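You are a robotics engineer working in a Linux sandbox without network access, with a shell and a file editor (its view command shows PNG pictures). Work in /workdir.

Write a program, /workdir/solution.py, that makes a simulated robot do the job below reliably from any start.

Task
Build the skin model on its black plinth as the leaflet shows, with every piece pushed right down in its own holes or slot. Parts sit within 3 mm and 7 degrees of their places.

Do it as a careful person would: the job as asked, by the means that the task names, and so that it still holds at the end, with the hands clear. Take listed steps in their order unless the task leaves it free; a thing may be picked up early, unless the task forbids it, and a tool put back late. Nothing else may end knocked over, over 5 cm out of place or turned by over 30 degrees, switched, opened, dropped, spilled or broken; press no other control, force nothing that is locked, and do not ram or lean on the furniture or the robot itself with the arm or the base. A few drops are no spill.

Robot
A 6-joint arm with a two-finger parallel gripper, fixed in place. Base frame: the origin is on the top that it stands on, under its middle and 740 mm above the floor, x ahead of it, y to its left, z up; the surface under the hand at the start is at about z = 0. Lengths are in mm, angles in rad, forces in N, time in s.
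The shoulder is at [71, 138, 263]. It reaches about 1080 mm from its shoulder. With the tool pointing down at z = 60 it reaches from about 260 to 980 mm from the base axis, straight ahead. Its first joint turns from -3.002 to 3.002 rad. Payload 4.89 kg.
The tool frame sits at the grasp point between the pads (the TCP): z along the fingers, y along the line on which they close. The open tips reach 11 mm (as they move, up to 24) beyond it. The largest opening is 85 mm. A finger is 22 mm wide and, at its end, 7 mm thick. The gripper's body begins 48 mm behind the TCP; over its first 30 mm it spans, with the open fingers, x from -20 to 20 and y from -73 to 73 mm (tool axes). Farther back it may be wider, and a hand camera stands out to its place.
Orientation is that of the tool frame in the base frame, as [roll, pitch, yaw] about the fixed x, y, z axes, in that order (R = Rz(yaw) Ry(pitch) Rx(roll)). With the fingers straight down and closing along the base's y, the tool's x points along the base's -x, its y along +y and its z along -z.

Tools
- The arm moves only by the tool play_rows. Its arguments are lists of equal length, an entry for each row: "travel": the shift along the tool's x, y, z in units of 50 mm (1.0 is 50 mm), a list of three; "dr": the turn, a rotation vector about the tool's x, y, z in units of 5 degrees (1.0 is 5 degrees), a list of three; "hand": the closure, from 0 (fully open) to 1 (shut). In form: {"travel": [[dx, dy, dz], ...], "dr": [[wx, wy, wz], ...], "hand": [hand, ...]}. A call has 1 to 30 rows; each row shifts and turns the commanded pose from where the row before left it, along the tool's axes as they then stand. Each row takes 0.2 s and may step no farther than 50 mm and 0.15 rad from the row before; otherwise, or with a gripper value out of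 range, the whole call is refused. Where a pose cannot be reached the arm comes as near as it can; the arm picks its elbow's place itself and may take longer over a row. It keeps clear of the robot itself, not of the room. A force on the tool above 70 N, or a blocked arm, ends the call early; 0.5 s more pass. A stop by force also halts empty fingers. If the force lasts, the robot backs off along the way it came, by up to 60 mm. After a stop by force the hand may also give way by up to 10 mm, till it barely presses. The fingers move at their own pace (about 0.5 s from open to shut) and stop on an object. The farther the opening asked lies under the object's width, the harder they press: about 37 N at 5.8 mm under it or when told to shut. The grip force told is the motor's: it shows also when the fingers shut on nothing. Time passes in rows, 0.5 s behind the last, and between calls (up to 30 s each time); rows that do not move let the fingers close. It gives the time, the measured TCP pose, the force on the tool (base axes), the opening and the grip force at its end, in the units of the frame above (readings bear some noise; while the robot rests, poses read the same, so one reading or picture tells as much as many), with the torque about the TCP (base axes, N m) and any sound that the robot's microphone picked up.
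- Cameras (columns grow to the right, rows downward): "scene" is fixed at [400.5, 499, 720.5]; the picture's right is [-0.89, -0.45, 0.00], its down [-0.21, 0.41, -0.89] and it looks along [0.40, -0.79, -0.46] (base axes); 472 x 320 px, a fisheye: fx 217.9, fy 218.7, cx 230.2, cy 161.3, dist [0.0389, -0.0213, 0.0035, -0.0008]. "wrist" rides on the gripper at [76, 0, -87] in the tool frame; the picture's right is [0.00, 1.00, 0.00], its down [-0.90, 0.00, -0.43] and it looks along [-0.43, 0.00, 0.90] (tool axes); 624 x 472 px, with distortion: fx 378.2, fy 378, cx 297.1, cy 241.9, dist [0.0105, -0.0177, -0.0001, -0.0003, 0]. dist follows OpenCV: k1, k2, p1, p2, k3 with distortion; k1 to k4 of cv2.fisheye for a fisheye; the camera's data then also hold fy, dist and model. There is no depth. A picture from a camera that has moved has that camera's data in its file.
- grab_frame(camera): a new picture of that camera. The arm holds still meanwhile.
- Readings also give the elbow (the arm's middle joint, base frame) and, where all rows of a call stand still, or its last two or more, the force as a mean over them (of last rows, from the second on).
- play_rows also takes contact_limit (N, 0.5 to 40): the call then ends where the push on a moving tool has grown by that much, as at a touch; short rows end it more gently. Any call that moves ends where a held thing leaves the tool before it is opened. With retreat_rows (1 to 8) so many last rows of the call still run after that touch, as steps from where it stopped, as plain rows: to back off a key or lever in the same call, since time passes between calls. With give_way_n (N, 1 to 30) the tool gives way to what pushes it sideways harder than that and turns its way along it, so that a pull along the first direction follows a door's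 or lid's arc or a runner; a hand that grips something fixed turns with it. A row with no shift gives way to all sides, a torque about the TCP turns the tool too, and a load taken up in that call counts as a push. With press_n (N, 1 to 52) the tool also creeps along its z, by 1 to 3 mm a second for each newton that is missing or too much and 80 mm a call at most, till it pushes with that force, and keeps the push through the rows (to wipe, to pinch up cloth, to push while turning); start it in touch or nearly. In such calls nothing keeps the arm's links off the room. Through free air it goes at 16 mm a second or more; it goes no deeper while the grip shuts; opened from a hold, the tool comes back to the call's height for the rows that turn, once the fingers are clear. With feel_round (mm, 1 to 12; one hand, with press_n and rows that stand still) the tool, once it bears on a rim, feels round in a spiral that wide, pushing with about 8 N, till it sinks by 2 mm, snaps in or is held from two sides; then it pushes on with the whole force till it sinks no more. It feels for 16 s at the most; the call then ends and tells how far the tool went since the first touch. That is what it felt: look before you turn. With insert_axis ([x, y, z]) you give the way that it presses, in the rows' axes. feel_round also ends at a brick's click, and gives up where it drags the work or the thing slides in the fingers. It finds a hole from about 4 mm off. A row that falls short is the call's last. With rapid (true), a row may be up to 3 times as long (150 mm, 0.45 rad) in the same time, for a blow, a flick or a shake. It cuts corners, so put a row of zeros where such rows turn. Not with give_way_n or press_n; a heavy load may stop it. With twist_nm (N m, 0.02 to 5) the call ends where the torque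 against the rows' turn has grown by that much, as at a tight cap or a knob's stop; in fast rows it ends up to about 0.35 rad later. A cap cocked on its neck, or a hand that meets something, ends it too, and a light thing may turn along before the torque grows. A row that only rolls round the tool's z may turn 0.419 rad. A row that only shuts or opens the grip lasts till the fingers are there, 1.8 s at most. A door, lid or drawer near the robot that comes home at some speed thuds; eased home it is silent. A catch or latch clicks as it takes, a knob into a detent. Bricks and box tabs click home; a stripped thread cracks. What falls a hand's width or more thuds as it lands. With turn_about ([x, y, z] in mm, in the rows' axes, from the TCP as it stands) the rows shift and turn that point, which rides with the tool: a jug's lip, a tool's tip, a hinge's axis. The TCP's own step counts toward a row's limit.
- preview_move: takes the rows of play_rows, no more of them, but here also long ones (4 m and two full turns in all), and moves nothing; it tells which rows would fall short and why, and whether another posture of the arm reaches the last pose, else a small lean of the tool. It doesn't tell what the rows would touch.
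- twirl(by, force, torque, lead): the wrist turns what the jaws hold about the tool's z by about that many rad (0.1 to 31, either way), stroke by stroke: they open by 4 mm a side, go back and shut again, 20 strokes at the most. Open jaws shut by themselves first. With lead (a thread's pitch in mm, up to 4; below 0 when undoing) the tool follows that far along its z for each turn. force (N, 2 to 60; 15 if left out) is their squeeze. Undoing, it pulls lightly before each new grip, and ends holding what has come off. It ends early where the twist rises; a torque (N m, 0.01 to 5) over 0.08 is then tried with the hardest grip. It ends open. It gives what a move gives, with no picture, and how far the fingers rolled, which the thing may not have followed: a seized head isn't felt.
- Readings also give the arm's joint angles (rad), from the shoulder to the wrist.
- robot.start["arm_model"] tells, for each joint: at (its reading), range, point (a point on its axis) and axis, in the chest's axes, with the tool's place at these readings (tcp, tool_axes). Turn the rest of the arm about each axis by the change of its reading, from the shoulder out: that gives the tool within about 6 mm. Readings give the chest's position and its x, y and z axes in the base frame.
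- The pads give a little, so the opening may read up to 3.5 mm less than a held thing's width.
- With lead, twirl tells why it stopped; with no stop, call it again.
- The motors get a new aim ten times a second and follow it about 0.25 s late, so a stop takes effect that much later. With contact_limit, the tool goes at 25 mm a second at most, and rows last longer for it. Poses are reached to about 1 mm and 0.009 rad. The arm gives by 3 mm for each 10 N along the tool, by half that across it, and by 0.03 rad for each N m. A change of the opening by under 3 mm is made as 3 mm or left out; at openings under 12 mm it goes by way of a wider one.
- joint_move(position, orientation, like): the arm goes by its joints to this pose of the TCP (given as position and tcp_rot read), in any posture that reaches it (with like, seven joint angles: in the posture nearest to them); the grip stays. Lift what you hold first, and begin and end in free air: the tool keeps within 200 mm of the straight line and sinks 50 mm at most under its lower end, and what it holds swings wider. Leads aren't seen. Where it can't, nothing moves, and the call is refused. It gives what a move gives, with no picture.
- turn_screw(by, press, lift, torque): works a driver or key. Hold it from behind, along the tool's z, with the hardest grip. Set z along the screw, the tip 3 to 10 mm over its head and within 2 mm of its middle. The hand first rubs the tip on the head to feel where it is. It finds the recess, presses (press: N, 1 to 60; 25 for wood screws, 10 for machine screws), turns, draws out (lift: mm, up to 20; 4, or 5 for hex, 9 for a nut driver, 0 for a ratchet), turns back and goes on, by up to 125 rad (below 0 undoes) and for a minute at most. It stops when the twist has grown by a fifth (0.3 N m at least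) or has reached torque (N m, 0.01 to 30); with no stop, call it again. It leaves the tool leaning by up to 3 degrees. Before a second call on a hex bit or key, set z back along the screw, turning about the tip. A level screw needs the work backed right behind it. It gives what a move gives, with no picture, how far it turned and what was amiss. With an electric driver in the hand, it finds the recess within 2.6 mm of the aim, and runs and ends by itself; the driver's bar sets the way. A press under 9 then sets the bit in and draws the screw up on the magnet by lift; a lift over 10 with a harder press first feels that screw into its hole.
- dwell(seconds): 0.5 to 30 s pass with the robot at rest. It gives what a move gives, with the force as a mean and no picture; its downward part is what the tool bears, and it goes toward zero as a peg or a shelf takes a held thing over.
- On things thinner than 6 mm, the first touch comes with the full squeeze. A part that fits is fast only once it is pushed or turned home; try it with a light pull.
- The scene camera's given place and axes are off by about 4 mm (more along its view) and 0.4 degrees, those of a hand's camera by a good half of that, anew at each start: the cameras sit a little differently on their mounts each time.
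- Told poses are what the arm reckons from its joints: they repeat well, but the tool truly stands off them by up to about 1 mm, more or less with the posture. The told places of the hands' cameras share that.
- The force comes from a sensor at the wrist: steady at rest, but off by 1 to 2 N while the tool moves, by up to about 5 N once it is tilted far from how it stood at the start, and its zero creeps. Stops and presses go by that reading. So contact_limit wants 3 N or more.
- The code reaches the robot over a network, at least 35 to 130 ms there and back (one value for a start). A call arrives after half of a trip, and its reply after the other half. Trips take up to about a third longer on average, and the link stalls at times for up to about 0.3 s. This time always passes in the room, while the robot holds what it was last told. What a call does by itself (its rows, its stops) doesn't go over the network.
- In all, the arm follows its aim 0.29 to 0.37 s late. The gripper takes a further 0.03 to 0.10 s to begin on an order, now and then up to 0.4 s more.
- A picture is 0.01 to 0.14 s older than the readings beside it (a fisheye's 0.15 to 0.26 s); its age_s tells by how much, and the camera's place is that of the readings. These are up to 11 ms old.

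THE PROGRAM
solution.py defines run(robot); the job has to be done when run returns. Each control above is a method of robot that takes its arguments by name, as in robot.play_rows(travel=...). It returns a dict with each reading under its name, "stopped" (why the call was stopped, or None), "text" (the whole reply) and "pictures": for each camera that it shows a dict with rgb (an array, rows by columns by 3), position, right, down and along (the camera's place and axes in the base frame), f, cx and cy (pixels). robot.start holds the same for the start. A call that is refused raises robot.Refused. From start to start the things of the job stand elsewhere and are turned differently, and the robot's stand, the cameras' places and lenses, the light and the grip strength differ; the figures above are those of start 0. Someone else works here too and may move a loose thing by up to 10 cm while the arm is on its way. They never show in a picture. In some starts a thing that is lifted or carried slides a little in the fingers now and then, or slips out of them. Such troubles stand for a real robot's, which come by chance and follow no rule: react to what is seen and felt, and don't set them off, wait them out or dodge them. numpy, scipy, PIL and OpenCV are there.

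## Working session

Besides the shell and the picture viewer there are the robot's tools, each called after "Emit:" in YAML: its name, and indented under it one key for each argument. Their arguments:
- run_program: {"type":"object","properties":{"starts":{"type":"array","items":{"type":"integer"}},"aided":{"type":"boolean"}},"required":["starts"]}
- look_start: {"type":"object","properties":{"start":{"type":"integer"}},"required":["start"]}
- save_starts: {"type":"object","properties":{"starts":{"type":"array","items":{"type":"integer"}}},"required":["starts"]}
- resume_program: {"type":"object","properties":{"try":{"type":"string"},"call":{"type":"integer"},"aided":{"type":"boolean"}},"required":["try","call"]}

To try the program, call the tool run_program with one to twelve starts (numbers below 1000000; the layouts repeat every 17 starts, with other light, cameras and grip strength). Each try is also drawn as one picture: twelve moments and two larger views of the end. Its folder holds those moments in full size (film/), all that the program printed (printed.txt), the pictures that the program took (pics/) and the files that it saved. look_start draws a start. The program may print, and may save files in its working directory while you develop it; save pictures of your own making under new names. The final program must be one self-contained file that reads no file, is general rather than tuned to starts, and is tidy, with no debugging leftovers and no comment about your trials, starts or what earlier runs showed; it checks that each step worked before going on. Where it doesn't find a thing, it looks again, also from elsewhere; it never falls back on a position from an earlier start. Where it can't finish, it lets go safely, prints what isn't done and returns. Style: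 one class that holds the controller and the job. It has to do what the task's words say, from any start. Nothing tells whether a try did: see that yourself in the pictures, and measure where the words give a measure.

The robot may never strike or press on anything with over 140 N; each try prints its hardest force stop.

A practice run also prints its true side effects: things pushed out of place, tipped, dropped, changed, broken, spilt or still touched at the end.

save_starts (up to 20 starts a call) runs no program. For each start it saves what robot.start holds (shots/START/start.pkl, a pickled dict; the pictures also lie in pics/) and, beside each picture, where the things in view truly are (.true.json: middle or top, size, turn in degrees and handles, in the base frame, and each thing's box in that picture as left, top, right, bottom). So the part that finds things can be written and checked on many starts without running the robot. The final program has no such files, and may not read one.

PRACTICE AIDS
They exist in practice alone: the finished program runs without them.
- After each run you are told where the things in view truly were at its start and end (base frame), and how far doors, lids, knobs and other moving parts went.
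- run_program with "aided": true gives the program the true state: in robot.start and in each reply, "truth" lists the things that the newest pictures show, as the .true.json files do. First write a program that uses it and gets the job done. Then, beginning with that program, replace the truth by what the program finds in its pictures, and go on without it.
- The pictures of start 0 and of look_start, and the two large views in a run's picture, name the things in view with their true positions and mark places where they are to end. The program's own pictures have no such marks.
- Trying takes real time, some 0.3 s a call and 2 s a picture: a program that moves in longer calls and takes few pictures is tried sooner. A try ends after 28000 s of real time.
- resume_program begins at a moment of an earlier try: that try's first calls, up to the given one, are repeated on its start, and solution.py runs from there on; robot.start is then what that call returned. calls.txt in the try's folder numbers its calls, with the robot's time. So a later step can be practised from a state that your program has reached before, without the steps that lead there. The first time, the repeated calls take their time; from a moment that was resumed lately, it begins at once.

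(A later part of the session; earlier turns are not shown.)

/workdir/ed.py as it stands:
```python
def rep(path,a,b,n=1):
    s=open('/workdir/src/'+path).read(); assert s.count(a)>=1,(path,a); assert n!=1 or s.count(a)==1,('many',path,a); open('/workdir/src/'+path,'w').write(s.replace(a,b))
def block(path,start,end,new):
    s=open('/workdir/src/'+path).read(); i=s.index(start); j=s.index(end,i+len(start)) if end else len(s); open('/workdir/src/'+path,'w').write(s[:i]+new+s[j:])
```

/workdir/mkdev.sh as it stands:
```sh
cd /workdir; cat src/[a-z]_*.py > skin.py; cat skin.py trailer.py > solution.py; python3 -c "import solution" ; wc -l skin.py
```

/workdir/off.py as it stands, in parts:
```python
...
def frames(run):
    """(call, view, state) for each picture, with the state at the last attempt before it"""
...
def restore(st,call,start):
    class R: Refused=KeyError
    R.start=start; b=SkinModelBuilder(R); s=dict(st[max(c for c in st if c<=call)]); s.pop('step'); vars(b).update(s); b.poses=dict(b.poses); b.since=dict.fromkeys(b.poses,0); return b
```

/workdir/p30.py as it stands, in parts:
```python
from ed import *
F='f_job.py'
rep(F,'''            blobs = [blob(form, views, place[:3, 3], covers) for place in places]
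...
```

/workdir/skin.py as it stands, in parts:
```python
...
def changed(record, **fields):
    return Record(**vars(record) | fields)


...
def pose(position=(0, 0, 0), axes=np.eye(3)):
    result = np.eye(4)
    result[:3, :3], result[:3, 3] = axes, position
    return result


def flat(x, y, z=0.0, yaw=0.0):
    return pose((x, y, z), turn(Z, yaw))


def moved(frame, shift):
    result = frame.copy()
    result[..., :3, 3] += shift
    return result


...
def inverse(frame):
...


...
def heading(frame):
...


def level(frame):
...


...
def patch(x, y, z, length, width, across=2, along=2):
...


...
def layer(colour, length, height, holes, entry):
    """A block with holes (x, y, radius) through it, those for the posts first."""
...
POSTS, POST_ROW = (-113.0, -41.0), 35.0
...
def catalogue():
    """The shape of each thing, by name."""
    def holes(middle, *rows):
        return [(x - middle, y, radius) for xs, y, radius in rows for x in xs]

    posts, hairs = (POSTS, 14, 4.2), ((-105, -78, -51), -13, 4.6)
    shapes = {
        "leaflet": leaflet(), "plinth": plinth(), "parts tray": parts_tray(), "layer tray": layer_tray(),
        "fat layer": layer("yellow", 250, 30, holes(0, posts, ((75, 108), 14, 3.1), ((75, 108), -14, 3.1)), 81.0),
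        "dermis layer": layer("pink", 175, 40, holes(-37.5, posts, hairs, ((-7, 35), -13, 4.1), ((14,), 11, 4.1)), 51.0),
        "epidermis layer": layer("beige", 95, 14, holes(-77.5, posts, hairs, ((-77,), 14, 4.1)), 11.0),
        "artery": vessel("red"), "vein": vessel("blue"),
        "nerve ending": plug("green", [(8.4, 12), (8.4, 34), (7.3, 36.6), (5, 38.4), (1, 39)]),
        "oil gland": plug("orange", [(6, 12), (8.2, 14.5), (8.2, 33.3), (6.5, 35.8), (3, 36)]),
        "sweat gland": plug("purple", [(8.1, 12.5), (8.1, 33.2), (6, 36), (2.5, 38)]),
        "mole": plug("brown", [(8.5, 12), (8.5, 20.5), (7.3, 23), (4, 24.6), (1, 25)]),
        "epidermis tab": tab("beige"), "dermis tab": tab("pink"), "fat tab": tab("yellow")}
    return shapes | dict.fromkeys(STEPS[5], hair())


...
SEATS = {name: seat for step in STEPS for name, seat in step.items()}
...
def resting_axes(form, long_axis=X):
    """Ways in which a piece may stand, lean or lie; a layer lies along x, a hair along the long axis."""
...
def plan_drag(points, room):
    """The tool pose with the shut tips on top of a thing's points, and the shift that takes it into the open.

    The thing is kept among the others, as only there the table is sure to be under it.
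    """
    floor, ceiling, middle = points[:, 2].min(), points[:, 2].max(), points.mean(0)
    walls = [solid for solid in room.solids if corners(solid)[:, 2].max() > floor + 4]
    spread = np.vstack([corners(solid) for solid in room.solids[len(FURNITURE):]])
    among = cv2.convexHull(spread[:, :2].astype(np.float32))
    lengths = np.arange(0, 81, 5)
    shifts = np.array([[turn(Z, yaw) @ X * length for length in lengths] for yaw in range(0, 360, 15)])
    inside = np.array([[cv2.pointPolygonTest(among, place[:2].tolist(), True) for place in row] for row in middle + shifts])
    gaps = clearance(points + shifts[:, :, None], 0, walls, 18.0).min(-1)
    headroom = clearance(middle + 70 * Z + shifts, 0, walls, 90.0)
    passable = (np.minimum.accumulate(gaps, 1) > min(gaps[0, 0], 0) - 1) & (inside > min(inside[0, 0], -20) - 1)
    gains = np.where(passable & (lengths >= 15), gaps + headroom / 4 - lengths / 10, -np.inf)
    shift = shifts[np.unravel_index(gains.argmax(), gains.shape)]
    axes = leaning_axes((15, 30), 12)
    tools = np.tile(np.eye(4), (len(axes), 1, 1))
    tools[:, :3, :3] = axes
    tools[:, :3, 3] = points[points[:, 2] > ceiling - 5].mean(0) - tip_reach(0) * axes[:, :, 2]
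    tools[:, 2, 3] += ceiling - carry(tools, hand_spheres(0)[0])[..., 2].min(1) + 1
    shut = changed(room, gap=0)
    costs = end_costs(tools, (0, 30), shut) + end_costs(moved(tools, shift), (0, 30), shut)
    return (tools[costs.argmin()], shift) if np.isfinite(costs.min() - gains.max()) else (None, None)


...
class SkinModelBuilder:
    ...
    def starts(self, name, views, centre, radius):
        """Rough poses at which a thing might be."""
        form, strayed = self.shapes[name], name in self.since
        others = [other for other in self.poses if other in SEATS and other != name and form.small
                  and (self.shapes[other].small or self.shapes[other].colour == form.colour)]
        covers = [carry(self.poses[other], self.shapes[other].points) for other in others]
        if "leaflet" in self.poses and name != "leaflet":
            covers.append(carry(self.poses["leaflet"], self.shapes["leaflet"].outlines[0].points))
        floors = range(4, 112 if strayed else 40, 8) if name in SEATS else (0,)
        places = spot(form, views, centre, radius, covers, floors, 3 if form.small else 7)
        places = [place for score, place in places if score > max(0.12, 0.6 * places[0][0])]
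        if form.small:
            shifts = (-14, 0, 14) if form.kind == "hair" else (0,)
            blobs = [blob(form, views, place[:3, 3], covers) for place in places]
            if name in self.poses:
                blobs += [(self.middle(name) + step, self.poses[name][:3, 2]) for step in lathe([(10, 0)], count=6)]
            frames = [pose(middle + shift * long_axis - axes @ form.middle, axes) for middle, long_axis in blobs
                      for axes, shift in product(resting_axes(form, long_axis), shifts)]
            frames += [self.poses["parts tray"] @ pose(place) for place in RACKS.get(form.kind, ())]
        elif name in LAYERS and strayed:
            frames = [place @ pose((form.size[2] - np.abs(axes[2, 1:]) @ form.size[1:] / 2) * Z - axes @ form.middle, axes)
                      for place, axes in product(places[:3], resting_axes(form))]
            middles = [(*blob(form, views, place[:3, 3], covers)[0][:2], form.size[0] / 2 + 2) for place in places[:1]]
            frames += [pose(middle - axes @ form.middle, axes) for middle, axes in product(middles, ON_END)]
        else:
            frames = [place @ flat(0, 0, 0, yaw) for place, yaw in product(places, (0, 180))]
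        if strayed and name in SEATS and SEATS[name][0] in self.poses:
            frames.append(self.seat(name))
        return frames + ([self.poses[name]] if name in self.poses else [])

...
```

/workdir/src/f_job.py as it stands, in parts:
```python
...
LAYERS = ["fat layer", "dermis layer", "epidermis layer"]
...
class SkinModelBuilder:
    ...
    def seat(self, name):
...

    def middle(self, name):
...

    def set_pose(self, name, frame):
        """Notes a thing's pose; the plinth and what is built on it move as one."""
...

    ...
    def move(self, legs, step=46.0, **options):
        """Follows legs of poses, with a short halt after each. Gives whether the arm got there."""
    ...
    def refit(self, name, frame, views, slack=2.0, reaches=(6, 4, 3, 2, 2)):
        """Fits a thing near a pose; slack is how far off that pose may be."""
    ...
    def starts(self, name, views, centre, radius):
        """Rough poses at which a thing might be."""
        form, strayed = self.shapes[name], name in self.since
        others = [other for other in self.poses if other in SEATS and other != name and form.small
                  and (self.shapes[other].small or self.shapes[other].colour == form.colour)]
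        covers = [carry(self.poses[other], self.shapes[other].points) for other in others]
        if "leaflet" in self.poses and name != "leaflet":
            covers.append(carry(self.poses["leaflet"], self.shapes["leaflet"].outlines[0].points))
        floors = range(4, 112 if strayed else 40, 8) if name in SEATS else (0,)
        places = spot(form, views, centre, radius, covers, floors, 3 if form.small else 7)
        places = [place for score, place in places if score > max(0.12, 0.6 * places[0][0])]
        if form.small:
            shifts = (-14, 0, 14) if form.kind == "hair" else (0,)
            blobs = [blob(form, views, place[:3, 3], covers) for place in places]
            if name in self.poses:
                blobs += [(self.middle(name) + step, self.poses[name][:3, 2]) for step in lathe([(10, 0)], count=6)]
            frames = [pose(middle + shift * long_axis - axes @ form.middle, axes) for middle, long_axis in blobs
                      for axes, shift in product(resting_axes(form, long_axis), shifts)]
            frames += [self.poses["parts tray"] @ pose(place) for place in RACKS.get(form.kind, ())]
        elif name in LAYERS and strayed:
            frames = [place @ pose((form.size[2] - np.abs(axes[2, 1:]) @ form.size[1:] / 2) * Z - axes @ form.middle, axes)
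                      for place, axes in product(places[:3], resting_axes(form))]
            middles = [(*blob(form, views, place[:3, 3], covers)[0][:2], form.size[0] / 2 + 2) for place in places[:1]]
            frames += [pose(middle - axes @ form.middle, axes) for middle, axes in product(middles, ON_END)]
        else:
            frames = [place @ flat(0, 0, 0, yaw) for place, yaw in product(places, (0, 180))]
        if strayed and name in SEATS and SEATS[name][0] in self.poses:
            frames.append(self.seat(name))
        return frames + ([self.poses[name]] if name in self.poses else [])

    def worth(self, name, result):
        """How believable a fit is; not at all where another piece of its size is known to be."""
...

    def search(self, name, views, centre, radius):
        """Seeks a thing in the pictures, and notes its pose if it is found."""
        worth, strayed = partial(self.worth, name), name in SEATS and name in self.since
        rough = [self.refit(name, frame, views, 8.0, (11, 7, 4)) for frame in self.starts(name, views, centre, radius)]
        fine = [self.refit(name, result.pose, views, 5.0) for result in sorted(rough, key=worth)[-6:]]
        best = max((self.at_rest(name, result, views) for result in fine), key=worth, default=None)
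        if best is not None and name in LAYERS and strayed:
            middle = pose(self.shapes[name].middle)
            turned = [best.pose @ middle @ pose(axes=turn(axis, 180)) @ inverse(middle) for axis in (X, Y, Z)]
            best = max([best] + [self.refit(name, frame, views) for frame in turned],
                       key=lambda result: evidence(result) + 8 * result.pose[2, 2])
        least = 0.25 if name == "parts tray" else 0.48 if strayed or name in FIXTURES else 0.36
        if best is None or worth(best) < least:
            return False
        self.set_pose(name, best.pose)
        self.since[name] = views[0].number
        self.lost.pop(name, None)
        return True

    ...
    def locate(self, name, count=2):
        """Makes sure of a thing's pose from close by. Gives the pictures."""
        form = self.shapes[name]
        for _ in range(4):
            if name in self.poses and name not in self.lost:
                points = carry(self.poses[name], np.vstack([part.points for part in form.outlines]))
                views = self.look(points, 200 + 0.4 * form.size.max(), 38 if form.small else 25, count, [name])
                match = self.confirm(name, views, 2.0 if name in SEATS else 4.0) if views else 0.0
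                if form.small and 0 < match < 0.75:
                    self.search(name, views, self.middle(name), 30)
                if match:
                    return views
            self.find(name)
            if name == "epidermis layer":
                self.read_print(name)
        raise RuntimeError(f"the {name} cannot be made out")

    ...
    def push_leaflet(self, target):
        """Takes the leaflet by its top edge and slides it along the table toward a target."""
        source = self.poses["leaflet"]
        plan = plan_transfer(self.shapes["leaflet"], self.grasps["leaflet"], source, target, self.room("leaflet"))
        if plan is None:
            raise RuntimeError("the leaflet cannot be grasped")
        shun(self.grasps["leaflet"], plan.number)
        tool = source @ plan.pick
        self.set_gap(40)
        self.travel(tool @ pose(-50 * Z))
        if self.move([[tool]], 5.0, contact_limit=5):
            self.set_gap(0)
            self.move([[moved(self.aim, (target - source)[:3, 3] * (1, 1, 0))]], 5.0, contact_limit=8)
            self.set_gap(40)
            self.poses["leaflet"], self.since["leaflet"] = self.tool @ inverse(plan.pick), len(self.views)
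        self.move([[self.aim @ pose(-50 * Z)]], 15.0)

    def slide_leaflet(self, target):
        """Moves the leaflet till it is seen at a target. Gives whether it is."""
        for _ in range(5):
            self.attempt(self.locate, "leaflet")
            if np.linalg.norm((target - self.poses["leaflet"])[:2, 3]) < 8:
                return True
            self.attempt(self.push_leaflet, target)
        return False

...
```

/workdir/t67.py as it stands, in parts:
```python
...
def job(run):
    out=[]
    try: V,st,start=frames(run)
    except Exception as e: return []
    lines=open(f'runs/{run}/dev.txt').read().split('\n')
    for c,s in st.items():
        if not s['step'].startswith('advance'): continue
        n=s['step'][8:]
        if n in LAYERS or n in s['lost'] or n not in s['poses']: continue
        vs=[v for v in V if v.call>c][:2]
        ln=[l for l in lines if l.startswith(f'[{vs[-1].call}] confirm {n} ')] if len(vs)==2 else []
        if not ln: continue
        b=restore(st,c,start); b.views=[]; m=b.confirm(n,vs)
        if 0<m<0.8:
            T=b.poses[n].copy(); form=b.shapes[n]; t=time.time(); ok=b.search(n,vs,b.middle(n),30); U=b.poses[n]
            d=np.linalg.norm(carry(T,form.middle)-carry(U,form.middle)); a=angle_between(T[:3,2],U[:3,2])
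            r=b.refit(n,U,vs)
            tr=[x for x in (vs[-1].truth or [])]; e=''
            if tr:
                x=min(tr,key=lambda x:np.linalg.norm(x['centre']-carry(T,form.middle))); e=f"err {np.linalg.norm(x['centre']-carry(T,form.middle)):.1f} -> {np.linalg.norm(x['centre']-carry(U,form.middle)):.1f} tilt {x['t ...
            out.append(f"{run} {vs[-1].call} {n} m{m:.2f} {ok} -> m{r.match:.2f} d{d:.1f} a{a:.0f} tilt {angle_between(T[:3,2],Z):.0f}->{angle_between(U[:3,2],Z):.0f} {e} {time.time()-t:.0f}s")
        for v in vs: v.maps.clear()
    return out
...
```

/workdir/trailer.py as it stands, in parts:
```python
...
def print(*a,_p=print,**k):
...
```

```bash
cd /workdir && cat > p31.py <<'EOF'
from ed import *
F='f_job.py'
rep(F,'''    def search(self, name, views, centre, radius):
        """Seeks a thing in the pictures, and notes its pose if it is found."""''','''    def search(self, name, views, centre, radius, rival=0.0):
        """Seeks a thing in the pictures, and notes its pose if it is found with a match better than a rival one."""''')
rep(F,"if best is None or worth(best) < least:","if best is None or worth(best) < least or best.match < rival + 0.08:")
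rep(F,"self.search(name, views, self.middle(name), 30)","self.search(name, views, self.middle(name), 30, match)")
EOF
python3 p31.py && sh mkdev.sh; sed -i 's/b.middle(n),30)/b.middle(n),30,m)/; s/if 0<m<0.8:/if 0<m<0.76 and not 910<vs[-1].call<970:/' t67.py; timeout 570 python3 t67.py | grep True
cat > t70.py <<'EOF'
from off import *
import sys,glob
from multiprocessing import Pool
def job(run):
    out=[]; V,st,start=frames(run)
    cs=[c for c,s in st.items() if s['step'].startswith('advance')]
    rng=np.random.default_rng(1)
    for name in ('dermis layer','artery','first hair','fat tab'):
        c=[c for c in cs if st[c]['step']=='advance '+name]
        if not c: continue
        b=restore(st,c[-1],start); P=b.poses['plinth'].copy(); b.built=list(b.built)
        # views of the model near this time
        vs=[v for v in V if v.call>c[-1]][:2]
        if name=='fat tab': vs=V[-3:] ; b=restore(st,10**6,start); b.built=list(b.built); P=b.poses['plinth'].copy()
        else: b.built.append(name); b.poses[name]=b.seat(name)
        a=rng.uniform(0,6.28); D=flat(P[0,3]+80*np.cos(a),P[1,3]+80*np.sin(a),0,heading(P)+rng.uniform(-20,20))
        b.set_pose('plinth',D); ok=b.search('plinth',vs,b.middle('plinth')*(1,1,0),220); E=inverse(P)@b.poses['plinth']
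        r=b.refit('plinth',b.poses['plinth'],vs)
        out.append(f"{run} {name} {ok} {np.round(E[:2,3],1)} {heading(E):.1f} m{r.match:.2f} n{r.seen:.0f} dist {[int(np.linalg.norm(v.camera[:3,3]-P[:3,3])) for v in vs]}")
        for v in vs: v.maps.clear()
    return out
runs=sorted(r[5:] for r in glob.glob('runs/025_*'))[1:]
with Pool(2) as p:
    for o in p.imap(job,runs):
        for l in o: print(l,flush=True)
EOF
timeout 500 python3 t70.py
```

```text
1743 skin.py
024_start56 1027 fat tab m0.60 True -> m0.77 d0.1 a0 tilt 90->90 err 1.5 -> 1.4 tilt 90 9s
024_start56 1049 fat tab m0.72 True -> m0.82 d0.1 a0 tilt 90->90 err 1.0 -> 1.0 tilt 90 10s
024_start56 1125 fat tab m0.67 True -> m0.81 d0.2 a0 tilt 90->90 err 1.2 -> 1.0 tilt 90 9s
025_start1003 518 vein m0.66 True -> m0.81 d2.9 a7 tilt 15->10  11s
025_start1003 877 epidermis tab m0.63 True -> m0.82 d5.0 a16 tilt 4->13  8s
025_start1003 907 epidermis tab m0.62 True -> m0.87 d12.0 a65 tilt 3->67  11s
025_start1004 dermis layer True [-0.8  0.9] -0.1 m0.75 n331 dist [344, 314]
025_start1004 artery False [ 20.6 -77.3] 17.9 m0.01 n221 dist [277, 246]
025_start1004 first hair True [-0.6  0.2] -0.3 m0.74 n259 dist [358, 322]
025_start1004 fat tab True [0.2 0.2] -0.0 m0.78 n237 dist [629, 473, 440]
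025_start1005 dermis layer False [-16.7  78.2] 18.0 m0.03 n343 dist [346, 347]
025_start1005 artery False [ 69.1 -40.3] 17.9 m0.02 n240 dist [248, 298]
025_start1005 first hair True [0.6 0.9] 0.7 m0.87 n330 dist [312, 310]
025_start1005 fat tab True [-0.1 -0.1] 0.1 m0.72 n186 dist [627, 461, 443]
025_start1006 dermis layer True [-0.2  0.8] 0.1 m0.82 n390 dist [343, 324]
025_start1006 artery False [ 13.6 -78.8] 17.9 m0.03 n308 dist [297, 239]
025_start1006 first hair False [ 75.5 -26.5] -3.1 m0.16 n41 dist [337, 309]
025_start1006 fat tab True [-0.3 -0.6] -0.0 m0.72 n200 dist [611, 524, 438]
025_start1007 dermis layer True [-0.3  0.7] 0.2 m0.98 n449 dist [342, 334]
025_start1007 artery True [0.4 0.1] -0.2 m0.77 n319 dist [275, 246]
025_start1007 first hair False [ 79.1 -12. ] -3.1 m0.10 n53 dist [344, 302]
025_start1007 fat tab True [-0.1 -0. ] 0.0 m0.87 n286 dist [350, 345, 436]
025_start1008 dermis layer True [-3.   0.4] 0.0 m0.79 n351 dist [342, 346]
025_start1008 artery True [ 0.3 -0.6] -0.1 m0.86 n358 dist [235, 301]
025_start1008 first hair False [ 18.5 -77.8] -3.1 m0.05 n77 dist [360, 312]
025_start1008 fat tab True [-0.2  0. ] 0.3 m0.76 n340 dist [360, 359, 440]
025_start1009 dermis layer True [-1.5 -0.5] -0.5 m0.80 n382 dist [355, 348]
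025_start1009 artery True [-1.  -0.7] 0.0 m0.92 n343 dist [307, 250]
025_start1009 first hair True [ 0.4 -0.4] 0.1 m0.75 n238 dist [369, 353]
025_start1009 fat tab True [-0.5  0.2] -0.1 m0.81 n305 dist [627, 491, 451]
025_start1010 dermis layer True [-0.2  1.3] -0.0 m0.93 n470 dist [347, 340]
025_start1010 artery True [-0.1  0.2] -0.0 m0.91 n434 dist [292, 243]
025_start1010 first hair False [ 73.7 -31.1] -3.1 m0.11 n152 dist [353, 328]
025_start1010 fat tab True [0.3 0.2] -0.0 m0.72 n219 dist [613, 543, 442]
```

```bash
cd /workdir && cat > p32.py <<'EOF'
from ed import *
F='f_job.py'
rep(F,'''        floors = range(4, 112 if strayed else 40, 8) if name in SEATS else (0,)
''','''        for piece in self.built[:len(LAYERS)] if name == "plinth" else ():
            length, _, height = self.shapes[piece].size
            bare_top = patch(length / 2 - 40, 0, height, 60, 40, 3, 4) + SEATS[piece][1]
            form = changed(form, probes=form.probes + [(self.shapes[piece].colour, bare_top, 0.3)])
        floors = range(4, 112 if strayed else 40, 8) if name in SEATS else (0,)
''')
EOF
python3 p32.py && sh mkdev.sh; timeout 500 python3 t70.py | grep -v True
```

```text
1747 skin.py
025_start1004 artery False [ 20.6 -77.3] 17.9 m0.01 n221 dist [277, 246]
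025_start1005 artery False [ 69.1 -40.3] 17.9 m0.02 n240 dist [248, 298]
025_start1005 first hair False [68.6 41.1] -3.1 m0.09 n329 dist [312, 310]
025_start1006 artery False [ 13.6 -78.8] 17.9 m0.03 n308 dist [297, 239]
```

```bash
cd /workdir && cat > p33.py <<'EOF'
from ed import *
F='f_job.py'
rep(F,"self.move([[moved(self.aim, (target - source)[:3, 3] * (1, 1, 0))]], 5.0, contact_limit=8)","self.move([[level(target) @ inverse(level(source)) @ self.aim]], 5.0, contact_limit=8)")
rep(F,'''            if np.linalg.norm((target - self.poses["leaflet"])[:2, 3]) < 8:
''','''            miss = inverse(target) @ self.poses["leaflet"]
            if np.linalg.norm(miss[:2, 3]) < 8 and abs(heading(miss)) < 6:
''')
EOF
python3 p33.py && sh mkdev.sh; grep -h "leaflet" runs/025_*/dev.txt | grep -v search | sed -E 's/ +/ /g' | cut -c1-170 | head -40; awk 'length>120 {print FILENAME": "FNR": "length}' src/*.py
```

```text
1748 skin.py
[19] confirm leaflet True v8 [388.7 209. 132.4] yaw 38.3 tilt 0.1 d[-0.05 0.3 0.22] r[0.06 0.03 0.02] m[0.91 0.52 0.98 0.88] n[ 75 108 59 69] 
[19] leaflet_aside span [-0.42 3.14] d[58. 0. -0.] r[-0. 0. 0.] 
[23] confirm leaflet True v10 [389.1 209.1 132.5] yaw 38.2 tilt 0.1 d[ 0.4 -0.2 0.13] r[-0.03 0. -0.01] m[0.63 0.65 0.51 0.86] n[108 100 109 74] 
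[34] confirm leaflet True v12 [434.2 243.2 133.1] yaw 37.6 tilt 0.1 d[-2.28 -1.31 0.8 ] r[-0.17 0.26 -0.39] m[0.78 0.62] n[ 65 120] 
[970] confirm leaflet False v278 [433.7 243.5 133. ] yaw 37.8 tilt 0.0 d[-0. -0. 0.] r[-0. -0. 0.] m[0.02 0.06] n[85 95] 
[981] confirm leaflet True v283 [347.6 331.5 132.4] yaw 68.5 tilt 0.1 d[-0.74 2.03 -0.34] r[ 0.1 -0.02 0.09] m[0.45 0.59 0.93 0.15] n[92 95 88 53] 
[992] confirm leaflet True v285 [388.3 209.4 132.6] yaw 68.4 tilt 0.0 d[-0. 1.3 0.97] r[-0.09 0.05 0.03] m[0.87 0.67] n[ 63 130] 
[19] confirm leaflet True v8 [322. 217.7 132.6] yaw 41.3 tilt 0.1 d[-0.16 0.16 0.48] r[ 0.07 -0.01 -0.03] m[0.96 0.82 0.99 0.99] n[ 73 130 67 58] 
[19] leaflet_aside span [0. 3.14] d[108. 0. -0.] r[-0. 0. 0.] 
[23] confirm leaflet True v10 [322.2 217.9 132.6] yaw 41.3 tilt 0.2 d[ 0.3 0.11 -0.02] r[ 0.02 0.01 -0. ] m[0.81 0.81 0.81 0.97] n[129 121 130 74] 
[34] confirm leaflet True v12 [403.4 289.4 132.5] yaw 40.9 tilt 0.0 d[-0.57 0.08 -0.1 ] r[-0.1 0.16 -0.26] m[0.71 0.73] n[62 88] 
[581] confirm leaflet True v127 [403.1 289.5 132.3] yaw 40.9 tilt 0.1 d[-0.3 0.54 -0.02] r[ 0.12 0.01 -0.01] m[0.89 0.97 0.22 0.67] n[73 91 59 63] 
[592] confirm leaflet True v129 [322.5 219. 132.3] yaw 40.9 tilt 0.0 d[ 0.19 -0.78 -0.35] r[-0.25 -0.12 -0.15] m[0.78 0.68] n[ 94 121] 
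[19] confirm leaflet True v8 [ 394.8 -215.3 132.4] yaw 131.8 tilt 0.2 d[ 0.59 -0.32 0.51] r[ 0.13 -0.03 -0.13] m[0.74 0.91 0.98 0.9 ] n[131 83 36 90] 
[19] leaflet_aside span [-1.7 3.14] d[-58. 0. -0.] r[ 0. -0. -0.] 
[23] confirm leaflet True v10 [ 395. -214.9 132. ] yaw 131.8 tilt 0.2 d[ 0.17 -0.43 -0.38] r[-0.03 0.01 -0.03] m[0.92 0.74 0.91 0.73] n[ 81 109 83 131] 
[34] confirm leaflet True v12 [ 433.9 -257.4 132.2] yaw 132.0 tilt 0.0 d[ 0.49 -0.5 0.06] r[-0.01 -0.09 0.14] m[0.87 0.64] n[ 90 125] 
[531] confirm leaflet True v119 [ 433.9 -257.5 132.3] yaw 132.0 tilt 0.0 d[0.04 0.41 0.04] r[ 0.04 -0.01 0. ] m[0.78 0.92 0.87 0.66] n[ 97 81 90 123] 
[543] confirm leaflet True v121 [ 395.2 -216.6 131.7] yaw 131.5 tilt 0.0 d[-0.12 0.57 -1.77] r[ 0.16 -0.04 -0.2 ] m[0.88 0.73] n[ 92 102] 
[19] confirm leaflet True v8 [391.4 218. 132.5] yaw 50.6 tilt 0.1 d[ 0.03 -0.1 0.25] r[0.01 0.01 0.01] m[0.88 0.64 0.99 0.97] n[ 80 127 66 60] 
[19] leaflet_aside span [-0.66 3.14] d[58. 0. 0.] r[ 0. -0. 0.] 
[23] confirm leaflet True v10 [391.5 217.9 132.6] yaw 50.6 tilt 0.0 d[ 0.03 -0.24 0.07] r[-0.03 -0.01 -0.01] m[0.66 0.65 0.66 0.84] n[127 95 127 80] 
[34] confirm leaflet True v12 [427.5 261.7 132.5] yaw 50.2 tilt 0.0 d[-1.8 0.7 -0.53] r[ 0.03 0.26 -0.35] m[0.75 0.76] n[ 85 126] 
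[552] confirm leaflet True v123 [426.8 262. 132.3] yaw 50.1 tilt 0.2 d[-0.46 0.53 -0.63] r[ 0.14 0.04 -0.09] m[0.79 0.91 0.64 0.87] n[ 75 73 84 127] 
[563] confirm leaflet True v125 [392.4 218.6 132.4] yaw 50.2 tilt 0.0 d[ 0.96 -0.73 0.29] r[-0.19 -0.22 0.06] m[0.86 0.86] n[92 88] 
[48] confirm leaflet True v22 [428.6 245.8 132.6] yaw 44.3 tilt 0.1 d[-0.5 -0.43 0.34] r[-0.01 -0.01 0.01] m[0.85 0.58 0.96 0.94] n[89 85 76 70] 
[48] leaflet_aside span [-3.14 3.14] None 
[19] confirm leaflet True v8 [ 122.6 -433.4 133. ] yaw 92.5 tilt 0.0 d[ 2.26 -3.76 1.23] r[-0.01 -0.03 -0.13] m[0.74 0.75 0.75 0.64] n[124 78 82 50] 
[19] leaflet_aside span [-3.14 3.14] None 
[19] confirm leaflet True v8 [373.5 194.8 132.1] yaw 44.4 tilt 0.2 d[0.17 0.14 0.27] r[ 0.09 -0.01 -0. ] m[0.86 0.72 0.99 0.91] n[74 86 55 67] 
[19] leaflet_aside span [-0.5 3.14] d[88. 0. -0.] r[-0. 0. -0.] 
[23] confirm leaflet True v10 [373.1 194. 132.4] yaw 44.3 tilt 0.2 d[-0.81 -0.24 0.28] r[-0.01 -0.03 -0.08] m[0.74 0.8 0.76 0.78] n[ 86 126 86 74] 
[34] confirm leaflet True v12 [435.6 255.9 132.1] yaw 43.8 tilt 0.0 d[ 0.52 0.73 -0.59] r[-0.08 -0.19 -0.41] m[0.7 0.69] n[ 60 117] 
[649] confirm leaflet True v139 [434.9 255.4 132.4] yaw 43.6 tilt 0.1 d[-1.32 -0.52 -0.08] r[-0.03 -0. -0.39] m[0.73 0.74 0.14 0.73 0.42] n[93 81 65 60 49] 
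[660] confirm leaflet True v141 [372.6 195.2 132.4] yaw 43.5 tilt 0.0 d[ 0.45 0.28 -1.28] r[-0.09 0.03 -0.1 ] m[0.8 0.81] n[ 92 100] 
[19] confirm leaflet True v8 [392.5 213. 133. ] yaw 40.6 tilt 0.1 d[-0.01 -0.26 0.4 ] r[0.03 0.04 0.07] m[0.95 0.73 0.99 0.98] n[ 74 112 67 63] 
[19] leaflet_aside span [-0.48 3.14] d[58. 0. -0.] r[-0. -0. 0.] 
[23] confirm leaflet True v10 [393.1 213.2 133. ] yaw 40.7 tilt 0.1 d[ 0.53 -0.18 -0. ] r[ 0.03 -0.01 0.08] m[0.78 0.71 0.77 0.92] n[112 99 113 74] 
[34] confirm leaflet True v12 [436.3 250.2 133.3] yaw 40.3 tilt 0.0 d[ 0.27 -1.02 -0.28] r[-0.3 -0.15 -0.18] m[0.72 0.72] n[ 63 118] 
[548] confirm leaflet True v122 [436.3 250.1 132.5] yaw 40.3 tilt 0.0 d[ 0.29 0.03 -0.24] r[ 0. -0.03 0.04] m[0.78 0.78 0.05 0.73] n[ 81 109 39 62] 
src/b_shapes.py: 207: 121
src/e_planning.py: 147: 124
src/f_job.py: 250: 123
```

```bash
cd /workdir && cat > p34.py <<'EOF'
from ed import *
rep('b_shapes.py','''        "dermis layer": layer("pink", 175, 40, holes(-37.5, posts, hairs, ((-7, 35), -13, 4.1), ((14,), 11, 4.1)), 51.0),
''','''        "dermis layer": layer("pink", 175, 40, holes(-37.5, posts, hairs, glands, ((14,), 11, 4.1)), 51.0),
''')
rep('b_shapes.py','''    posts, hairs = (POSTS, 14, 4.2), ((-105, -78, -51), -13, 4.6)
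''','''    posts, hairs, glands = (POSTS, 14, 4.2), ((-105, -78, -51), -13, 4.6), ((-7, 35), -13, 4.1)
''')
rep('e_planning.py','''    inside = np.array([[cv2.pointPolygonTest(among, place[:2].tolist(), True) for place in row] for row in middle + shifts])
''','''    inside = np.array([[cv2.pointPolygonTest(among, end[:2].tolist(), True) for end in row] for row in middle + shifts])
''')
rep('f_job.py','''            frames = [place @ pose((form.size[2] - np.abs(axes[2, 1:]) @ form.size[1:] / 2) * Z - axes @ form.middle, axes)
                      for place, axes in product(places[:3], resting_axes(form))]
''','''            lying = [pose((form.size[2] - np.abs(axes[2, 1:]) @ form.size[1:] / 2) * Z - axes @ form.middle, axes)
                     for axes in resting_axes(form)]
            frames = [place @ rest for place, rest in product(places[:3], lying)]
''')
EOF
python3 p34.py && sh mkdev.sh; awk 'length>120 {print FILENAME": "FNR": "length}' src/*.py; python3 -m pyflakes skin.py 2>/dev/null
```

```text
1749 skin.py
```

Emit:
run_program:
  starts: [1011,1012,1013,1014,1015,1016,1017,1018]

```text
start 1011: the program ran to its end; ended at 105 s after 55 calls; force stops 0; side effects: none; picture: runs/026_start1011/film.png
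truly, at the start (base frame, mm): skin model plinth middle [531.0, 72.0, 50.0], turned -54.0 degrees; fat layer middle [240.0, -89.0, 19.0], turned 47.0 degrees; dermis layer middle [301.0, -145.0, 24.0], turned 47.0 degrees; epidermis layer middle [361.0, -202.0, 11.0], turned 47.0 degrees; model vein middle [725.0, 373.0, 17.0], turned 142.0 degrees; model sweat gland middle [733.0, 178.0, 23.0], turned -171.0 degrees; model mole middle [660.0, 147.0, 17.0], turned 58.0 degrees; model oil gland middle [724.0, 294.0, 20.0], turned 132.0 degrees; model hair middle [597.0, 251.0, 57.0], turned 45.0 degrees; model hair middle [622.0, 276.0, 57.0], turned 45.0 degrees; epidermis name tab middle [674.0, 267.0, 22.0], turned 45.0 degrees; fat name tab middle [628.0, 221.0, 22.0], turned 45.0 degrees; layer tray middle [301.0, -145.0, 7.0], turned 47.0 degrees
truly, at the end (base frame, mm): skin model plinth middle [531.0, 72.0, 50.0], turned -54.0 degrees; fat layer middle [240.0, -89.0, 19.0], turned 47.0 degrees; dermis layer middle [301.0, -145.0, 24.0], turned 47.0 degrees; epidermis layer middle [361.0, -202.0, 11.0], turned 47.0 degrees; model artery middle [875.0, 304.0, 15.0], turned -13.0 degrees; model vein middle [725.0, 373.0, 17.0], turned 142.0 degrees; model sweat gland middle [733.0, 178.0, 23.0], turned -171.0 degrees; model mole middle [660.0, 147.0, 17.0], turned 58.0 degrees; model oil gland middle [724.0, 294.0, 20.0], turned 132.0 degrees; model nerve ending middle [674.0, 337.0, 24.0], turned 58.0 degrees; model hair middle [597.0, 251.0, 57.0], turned 45.0 degrees; model hair middle [622.0, 276.0, 57.0], turned 45.0 degrees; model hair middle [647.0, 301.0, 57.0], turned 45.0 degrees; epidermis name tab middle [674.0, 267.0, 22.0], turned 45.0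 degrees; dermis name tab middle [718.0, 315.0, 22.0], turned 45.0 degrees; fat name tab middle [628.0, 221.0, 22.0], turned 45.0 degrees
, in clearance
    low, high = cloud.min(0) - reach, cloud.max(0) + reach
                ~~~~~~~~~^^^
    return umr_minimum(a, axis, None, out, keepdims, initial, where)
ValueError: zero-size array to reduction operation minimum which has no identity

start 1012: the program ran to its end; ended at 80 s after 47 calls; force stops 0; side effects: none; picture: runs/026_start1012/film.png
truly, at the start (base frame, mm): skin model plinth middle [610.0, 30.0, 50.0], turned -45.0 degrees; fat layer middle [295.0, -182.0, 19.0], turned 45.0 degrees; dermis layer middle [354.0, -240.0, 24.0], turned 45.0 degrees; epidermis layer middle [412.0, -299.0, 11.0], turned 45.0 degrees; model artery middle [953.0, 213.0, 15.0], turned -73.0 degrees; model vein middle [905.0, 248.0, 6.0], turned 3.0 degrees; model sweat gland middle [747.0, 64.0, 23.0], turned 170.0 degrees; model mole middle [783.0, 112.0, 17.0], turned -90.0 degrees; model oil gland middle [798.0, 183.0, 24.0], turned 45.0 degrees; model nerve ending middle [789.0, 358.0, 20.0], turned -125.0 degrees; model hair middle [668.0, 180.0, 57.0], turned 45.0 degrees; model hair middle [693.0, 205.0, 57.0], turned 45.0 degrees; model hair middle [718.0, 230.0, 57.0], turned 45.0 degrees; epidermis name tab middle [745.0, 196.0, 22.0], turned 45.0 degrees; dermis name tab middle [791.0, 242.0, 22.0], turned 45.0 degrees; fat name tab middle [699.0, 150.0, 22.0], turned 45.0 degrees
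truly, at the end (base frame, mm): skin model plinth middle [610.0, 30.0, 50.0], turned -45.0 degrees; fat layer middle [295.0, -182.0, 19.0], turned 45.0 degrees; dermis layer middle [354.0, -240.0, 24.0], turned 45.0 degrees; epidermis layer middle [412.0, -299.0, 11.0], turned 45.0 degrees; model sweat gland middle [747.0, 64.0, 23.0], turned 170.0 degrees; model hair middle [668.0, 180.0, 57.0], turned 45.0 degrees; fat name tab middle [699.0, 150.0, 22.0], turned 45.0 degrees; model parts tray middle [771.0, 177.0, 18.0], turned 45.0 degrees
Not done: fat layer, dermis layer, epidermis layer, artery, vein, mole, oil gland, nerve ending, sweat gland, first hair, second hair, third hair, epidermis tab, dermis tab, fat tab.

start 1013: the program ran to its end; ended at 1090 s after 593 calls; force stops 0; side effects: none; picture: runs/026_start1013/film.png
truly, at the start (base frame, mm): skin model plinth middle [573.0, -9.0, 50.0], turned 112.0 degrees; fat layer middle [307.0, -168.0, 19.0], turned 46.0 degrees; dermis layer middle [367.0, -226.0, 24.0], turned 46.0 degrees; epidermis layer middle [426.0, -284.0, 11.0], turned 46.0 degrees; model artery middle [849.0, 115.0, 19.0], turned 111.0 degrees; model vein middle [952.0, 216.0, 15.0], turned 176.0 degrees; model sweat gland middle [702.0, 103.0, 23.0], turned -125.0 degrees; model mole middle [779.0, 60.0, 17.0], turned 140.0 degrees; model oil gland middle [849.0, 317.0, 18.0], turned -87.0 degrees; model nerve ending middle [840.0, 298.0, 9.0], turned -118.0 degrees; model hair middle [668.0, 180.0, 57.0], turned 45.0 degrees; model hair middle [693.0, 205.0, 57.0], turned 45.0 degrees; model hair middle [718.0, 230.0, 57.0], turned 45.0 degrees; epidermis name tab middle [745.0, 196.0, 22.0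], turned 45.0 degrees; dermis name tab middle [791.0, 242.0, 22.0], turned 45.0 degrees; fat name tab middle [699.0, 150.0, 22.0], turned 45.0 degrees
truly, at the end (base frame, mm): skin model plinth middle [572.0, -10.0, 50.0], turned 111.0 degrees; fat layer middle [553.0, -18.0, 33.0], turned 112.0 degrees; dermis layer middle [567.0, -51.0, 68.0], turned 111.0 degrees; epidermis layer middle [581.0, -89.0, 95.0], turned 111.0 degrees; model artery middle [525.0, 52.0, 51.0], turned 112.0 degrees; model vein middle [513.0, 82.0, 51.0], turned -68.0 degrees; model sweat gland middle [552.0, 21.0, 95.0], turned -44.0 degrees; model mole middle [568.0, -94.0, 103.0], turned 44.0 degrees; model oil gland middle [567.0, -19.0, 94.0], turned -95.0 degrees; model nerve ending middle [538.0, -8.0, 96.0], turned 53.0 degrees; model hair middle [583.0, -59.0, 101.0], turned -158.0 degrees; model hair middle [593.0, -85.0, 101.0], turned -84.0 degrees; model hair middle [602.0, -111.0, 101.0], turned 6.0 degrees; epidermis name tab middle [642.0, -66.0, 36.0], turned 112.0 degrees; dermis name tab middle [609.0, 18.0, 36.0], turned -69.0 degrees; fat name tab middle [581.0, 90.0, 36.0], turned -69.0 degrees
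The skin model is built.

start 1014: the program ran to its end; ended at 77 s after 40 calls; force stops 0; side effects: none; picture: runs/026_start1014/film.png
truly, at the start (base frame, mm): skin model plinth middle [424.0, -437.0, 50.0], turned -179.0 degrees; fat layer middle [337.0, -691.0, 19.0], turned 84.0 degrees; dermis layer middle [420.0, -700.0, 24.0], turned 84.0 degrees; epidermis layer middle [502.0, -709.0, 11.0], turned 84.0 degrees; model artery middle [419.0, 16.0, 15.0], turned 36.0 degrees; model vein middle [312.0, 30.0, 6.0], turned 130.0 degrees; model sweat gland middle [500.0, -149.0, 23.0], turned 80.0 degrees; model mole middle [494.0, -188.0, 17.0], turned -75.0 degrees; model hair middle [345.0, -200.0, 57.0], turned 90.0 degrees; model hair middle [345.0, -165.0, 57.0], turned 90.0 degrees; model hair middle [345.0, -130.0, 57.0], turned 90.0 degrees; epidermis name tab middle [388.0, -135.0, 22.0], turned 90.0 degrees; fat name tab middle [388.0, -200.0, 22.0], turned 90.0 degrees; model parts tray middle [420.0, -130.0, 18.0], turned 90.0 degrees; skin model leaflet middle [126.0, -472.0, 133.0], turned 98.0 degrees; layer tray middle [420.0, -700.0, 7.0], turned 84.0 degrees
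truly, at the end (base frame, mm): skin model plinth middle [424.0, -437.0, 50.0], turned -179.0 degrees; fat layer middle [337.0, -691.0, 19.0], turned 84.0 degrees; dermis layer middle [420.0, -700.0, 24.0], turned 84.0 degrees; epidermis layer middle [502.0, -709.0, 11.0], turned 84.0 degrees; model artery middle [419.0, 16.0, 15.0], turned 36.0 degrees; model vein middle [312.0, 30.0, 6.0], turned 130.0 degrees; model sweat gland middle [500.0, -149.0, 23.0], turned 80.0 degrees; model mole middle [494.0, -188.0, 17.0], turned -75.0 degrees; model oil gland middle [484.0, 13.0, 8.0], turned 180.0 degrees; model nerve ending middle [522.0, 32.0, 20.0], turned 129.0 degrees; model hair middle [345.0, -200.0, 57.0], turned 90.0 degrees; model hair middle [345.0, -165.0, 57.0], turned 90.0 degrees; model hair middle [345.0, -130.0, 57.0], turned 90.0 degrees; epidermis name tab middle [388.0, -135.0, 22.0], turned 90.0 degrees; dermis name tab middle [388.0, -70.0, 22.0], turned 90.0 degrees; fat name tab middle [388.0, -200.0, 22.0], turned 90.0 degrees
, in clearance
    low, high = cloud.min(0) - reach, cloud.max(0) + reach
                ~~~~~~~~~^^^
    return umr_minimum(a, axis, None, out, keepdims, initial, where)
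ValueError: zero-size array to reduction operation minimum which has no identity

start 1015: the program ran to its end; ended at 1012 s after 546 calls; force stops 0; side effects: none; picture: runs/026_start1015/film.png
truly, at the start (base frame, mm): skin model plinth middle [553.0, -1.0, 50.0], turned -95.0 degrees; fat layer middle [262.0, -156.0, 19.0], turned 45.0 degrees; dermis layer middle [320.0, -215.0, 24.0], turned 45.0 degrees; epidermis layer middle [378.0, -274.0, 11.0], turned 45.0 degrees; model artery middle [815.0, 190.0, 21.0], turned 45.0 degrees; model vein middle [877.0, 233.0, 17.0], turned -49.0 degrees; model sweat gland middle [761.0, 146.0, 23.0], turned -89.0 degrees; model mole middle [667.0, 137.0, 17.0], turned -121.0 degrees; model oil gland middle [929.0, 253.0, 18.0], turned -64.0 degrees; model nerve ending middle [853.0, 268.0, 20.0], turned -117.0 degrees; model hair middle [633.0, 216.0, 57.0], turned 45.0 degrees; model hair middle [658.0, 240.0, 57.0], turned 45.0 degrees; model hair middle [682.0, 265.0, 57.0], turned 45.0 degrees; epidermis name tab middle [709.0, 231.0, 22.0], turned 45.0 degrees; dermis name tab middle [755.0, 277.0, 22.0], turned 45.0 degrees; fat name tab middle [663.0, 185.0, 22.0], turned 45.0 degrees
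truly, at the end (base frame, mm): skin model plinth middle [553.0, 0.0, 50.0], turned -95.0 degrees; fat layer middle [573.0, -2.0, 33.0], turned -95.0 degrees; dermis layer middle [576.0, 35.0, 68.0], turned -95.0 degrees; epidermis layer middle [579.0, 75.0, 95.0], turned -95.0 degrees; model artery middle [567.0, -77.0, 51.0], turned -95.0 degrees; model vein middle [564.0, -110.0, 51.0], turned -93.0 degrees; model sweat gland middle [558.0, -36.0, 95.0], turned -140.0 degrees; model mole middle [595.0, 73.0, 103.0], turned -6.0 degrees; model oil gland middle [562.0, 6.0, 94.0], turned -56.0 degrees; model nerve ending middle [584.0, -17.0, 96.0], turned 163.0 degrees; model hair middle [569.0, 104.0, 101.0], turned 40.0 degrees; model hair middle [568.0, 77.0, 101.0], turned 70.0 degrees; model hair middle [565.0, 50.0, 101.0], turned 10.0 degrees; epidermis name tab middle [515.0, 82.0, 36.0], turned -95.0 degrees; dermis name tab middle [507.0, -8.0, 36.0], turned -96.0 degrees; fat name tab middle [501.0, -86.0, 36.0], turned -95.0 degrees
The skin model is built.

start 1016: the program ran to its end; ended at 1009 s after 549 calls; force stops 0; side effects: none; picture: runs/026_start1016/film.png
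truly, at the start (base frame, mm): skin model plinth middle [576.0, 17.0, 50.0], turned 125.0 degrees; fat layer middle [293.0, -122.0, 19.0], turned 38.0 degrees; dermis layer middle [344.0, -188.0, 24.0], turned 38.0 degrees; epidermis layer middle [394.0, -254.0, 11.0], turned 38.0 degrees; model vein middle [887.0, 264.0, 15.0], turned 12.0 degrees; model sweat gland middle [704.0, 121.0, 23.0], turned -125.0 degrees; model mole middle [784.0, 136.0, 13.0], turned -134.0 degrees; model oil gland middle [852.0, 307.0, 18.0], turned -4.0 degrees; model nerve ending middle [725.0, 390.0, 20.0], turned 129.0 degrees; model hair middle [633.0, 216.0, 57.0], turned 45.0 degrees; model hair middle [658.0, 241.0, 57.0], turned 45.0 degrees; model hair middle [682.0, 265.0, 57.0], turned 45.0 degrees; epidermis name tab middle [709.0, 232.0, 22.0], turned 45.0 degrees; dermis name tab middle [755.0, 277.0, 22.0], turned 45.0 degrees; fat name tab middle [663.0, 186.0, 22.0], turned 45.0 degrees; skin model leaflet middle [331.0, 225.0, 133.0], turned 53.0 degrees
truly, at the end (base frame, mm): skin model plinth middle [576.0, 16.0, 50.0], turned 124.0 degrees; fat layer middle [558.0, 5.0, 33.0], turned 125.0 degrees; dermis layer middle [581.0, -26.0, 68.0], turned 124.0 degrees; epidermis layer middle [603.0, -59.0, 95.0], turned 124.0 degrees; model artery middle [516.0, 67.0, 51.0], turned -55.0 degrees; model vein middle [497.0, 94.0, 51.0], turned 124.0 degrees; model sweat gland middle [550.0, 40.0, 95.0], turned -14.0 degrees; model mole middle [591.0, -67.0, 103.0], turned -180.0 degrees; model oil gland middle [574.0, 6.0, 94.0], turned -104.0 degrees; model nerve ending middle [543.0, 10.0, 96.0], turned 105.0 degrees; model hair middle [599.0, -30.0, 101.0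], turned 124.0 degrees; model hair middle [628.0, -75.0, 101.0], turned 64.0 degrees; model hair middle [614.0, -53.0, 101.0], turned 64.0 degrees; epidermis name tab middle [656.0, -23.0, 36.0], turned 124.0 degrees; dermis name tab middle [606.0, 52.0, 36.0], turned -56.0 degrees; fat name tab middle [562.0, 116.0, 36.0], turned -56.0 degrees
The skin model is built.

start 1017: the program ran to its end; ended at 1041 s after 566 calls; force stops 0; side effects: none; picture: runs/026_start1017/film.png
truly, at the start (base frame, mm): skin model plinth middle [573.0, -30.0, 50.0], turned 127.0 degrees; fat layer middle [296.0, -173.0, 19.0], turned 44.0 degrees; dermis layer middle [354.0, -233.0, 24.0], turned 44.0 degrees; epidermis layer middle [459.0, -242.0, 11.0], turned 55.0 degrees; model artery middle [954.0, 216.0, 15.0], turned 97.0 degrees; model vein middle [873.0, 307.0, 15.0], turned -26.0 degrees; model sweat gland middle [817.0, 105.0, 13.0], turned -131.0 degrees; model mole middle [775.0, 88.0, 17.0], turned 15.0 degrees; model oil gland middle [754.0, 263.0, 22.0], turned 61.0 degrees; model nerve ending middle [921.0, 261.0, 20.0], turned 147.0 degrees; model hair middle [671.0, 173.0, 57.0], turned 45.0 degrees; model hair middle [696.0, 198.0, 57.0], turned 45.0 degrees; model hair middle [720.0, 223.0, 57.0], turned 45.0 degrees; epidermis name tab middle [747.0, 189.0, 22.0], turned 45.0 degrees; dermis name tab middle [793.0, 236.0, 22.0], turned 45.0 degrees; fat name tab middle [702.0, 143.0, 22.0], turned 45.0 degrees
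truly, at the end (base frame, mm): skin model plinth middle [573.0, -31.0, 50.0], turned 127.0 degrees; fat layer middle [557.0, -43.0, 33.0], turned 127.0 degrees; dermis layer middle [580.0, -73.0, 68.0], turned 127.0 degrees; epidermis layer middle [604.0, -105.0, 95.0], turned 127.0 degrees; model artery middle [512.0, 17.0, 51.0], turned -53.0 degrees; model vein middle [492.0, 43.0, 51.0], turned 127.0 degrees; model sweat gland middle [546.0, -8.0, 95.0], turned 70.0 degrees; model mole middle [592.0, -114.0, 103.0], turned -174.0 degrees; model oil gland middle [572.0, -42.0, 94.0], turned -37.0 degrees; model nerve ending middle [539.0, -40.0, 96.0], turned -56.0 degrees; model hair middle [598.0, -76.0, 101.0], turned 82.0 degrees; model hair middle [613.0, -98.0, 101.0], turned 168.0 degrees; model hair middle [630.0, -119.0, 101.0], turned 98.0 degrees; epidermis name tab middle [656.0, -66.0, 36.0], turned 127.0 degrees; dermis name tab middle [602.0, 5.0, 36.0], turned 127.0 degrees; fat name tab middle [555.0, 68.0, 36.0], turned -53.0 degrees
The skin model is built.

start 1018: the program ran to its end; ended at 1144 s after 585 calls; force stops 0; side effects: none; picture: runs/026_start1018/film.png
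truly, at the start (base frame, mm): skin model plinth middle [552.0, -5.0, 50.0], turned -92.0 degrees; fat layer middle [295.0, -182.0, 19.0], turned 45.0 degrees; dermis layer middle [354.0, -240.0, 24.0], turned 45.0 degrees; epidermis layer middle [379.0, -335.0, 11.0], turned 39.0 degrees; model artery middle [916.0, 167.0, 20.0], turned 136.0 degrees; model vein middle [896.0, 284.0, 15.0], turned -26.0 degrees; model mole middle [845.0, 114.0, 12.0], turned -130.0 degrees; model oil gland middle [743.0, 256.0, 22.0], turned -156.0 degrees; model nerve ending middle [806.0, 355.0, 20.0], turned 42.0 degrees; model hair middle [676.0, 178.0, 57.0], turned 46.0 degrees; model hair middle [700.0, 203.0, 57.0], turned 46.0 degrees; model hair middle [725.0, 228.0, 57.0], turned 46.0 degrees; epidermis name tab middle [752.0, 195.0, 22.0], turned 46.0 degrees; dermis name tab middle [797.0, 241.0, 22.0], turned 46.0 degrees; fat name tab middle [707.0, 148.0, 22.0], turned 46.0 degrees; skin model leaflet middle [374.0, 191.0, 133.0], turned 46.0 degrees
truly, at the end (base frame, mm): skin model plinth middle [552.0, -5.0, 50.0], turned -92.0 degrees; fat layer middle [573.0, -5.0, 33.0], turned -92.0 degrees; dermis layer middle [573.0, 32.0, 68.0], turned -92.0 degrees; epidermis layer middle [574.0, 72.0, 95.0], turned -92.0 degrees; model artery middle [571.0, -80.0, 51.0], turned -92.0 degrees; model vein middle [570.0, -113.0, 51.0], turned -92.0 degrees; model sweat gland middle [559.0, -39.0, 95.0], turned 105.0 degrees; model mole middle [589.0, 71.0, 103.0], turned -15.0 degrees; model oil gland middle [560.0, 2.0, 94.0], turned 97.0 degrees; model nerve ending middle [584.0, -20.0, 96.0], turned -108.0 degrees; model hair middle [561.0, 47.0, 101.0], turned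 73.0 degrees; model hair middle [563.0, 100.0, 101.0], turned -61.0 degrees; model hair middle [562.0, 74.0, 101.0], turned 178.0 degrees; epidermis name tab middle [509.0, 74.0, 36.0], turned -92.0 degrees; dermis name tab middle [507.0, -15.0, 36.0], turned 88.0 degrees; fat name tab middle [505.0, -93.0, 36.0], turned -92.0 degrees
The skin model is built.
```

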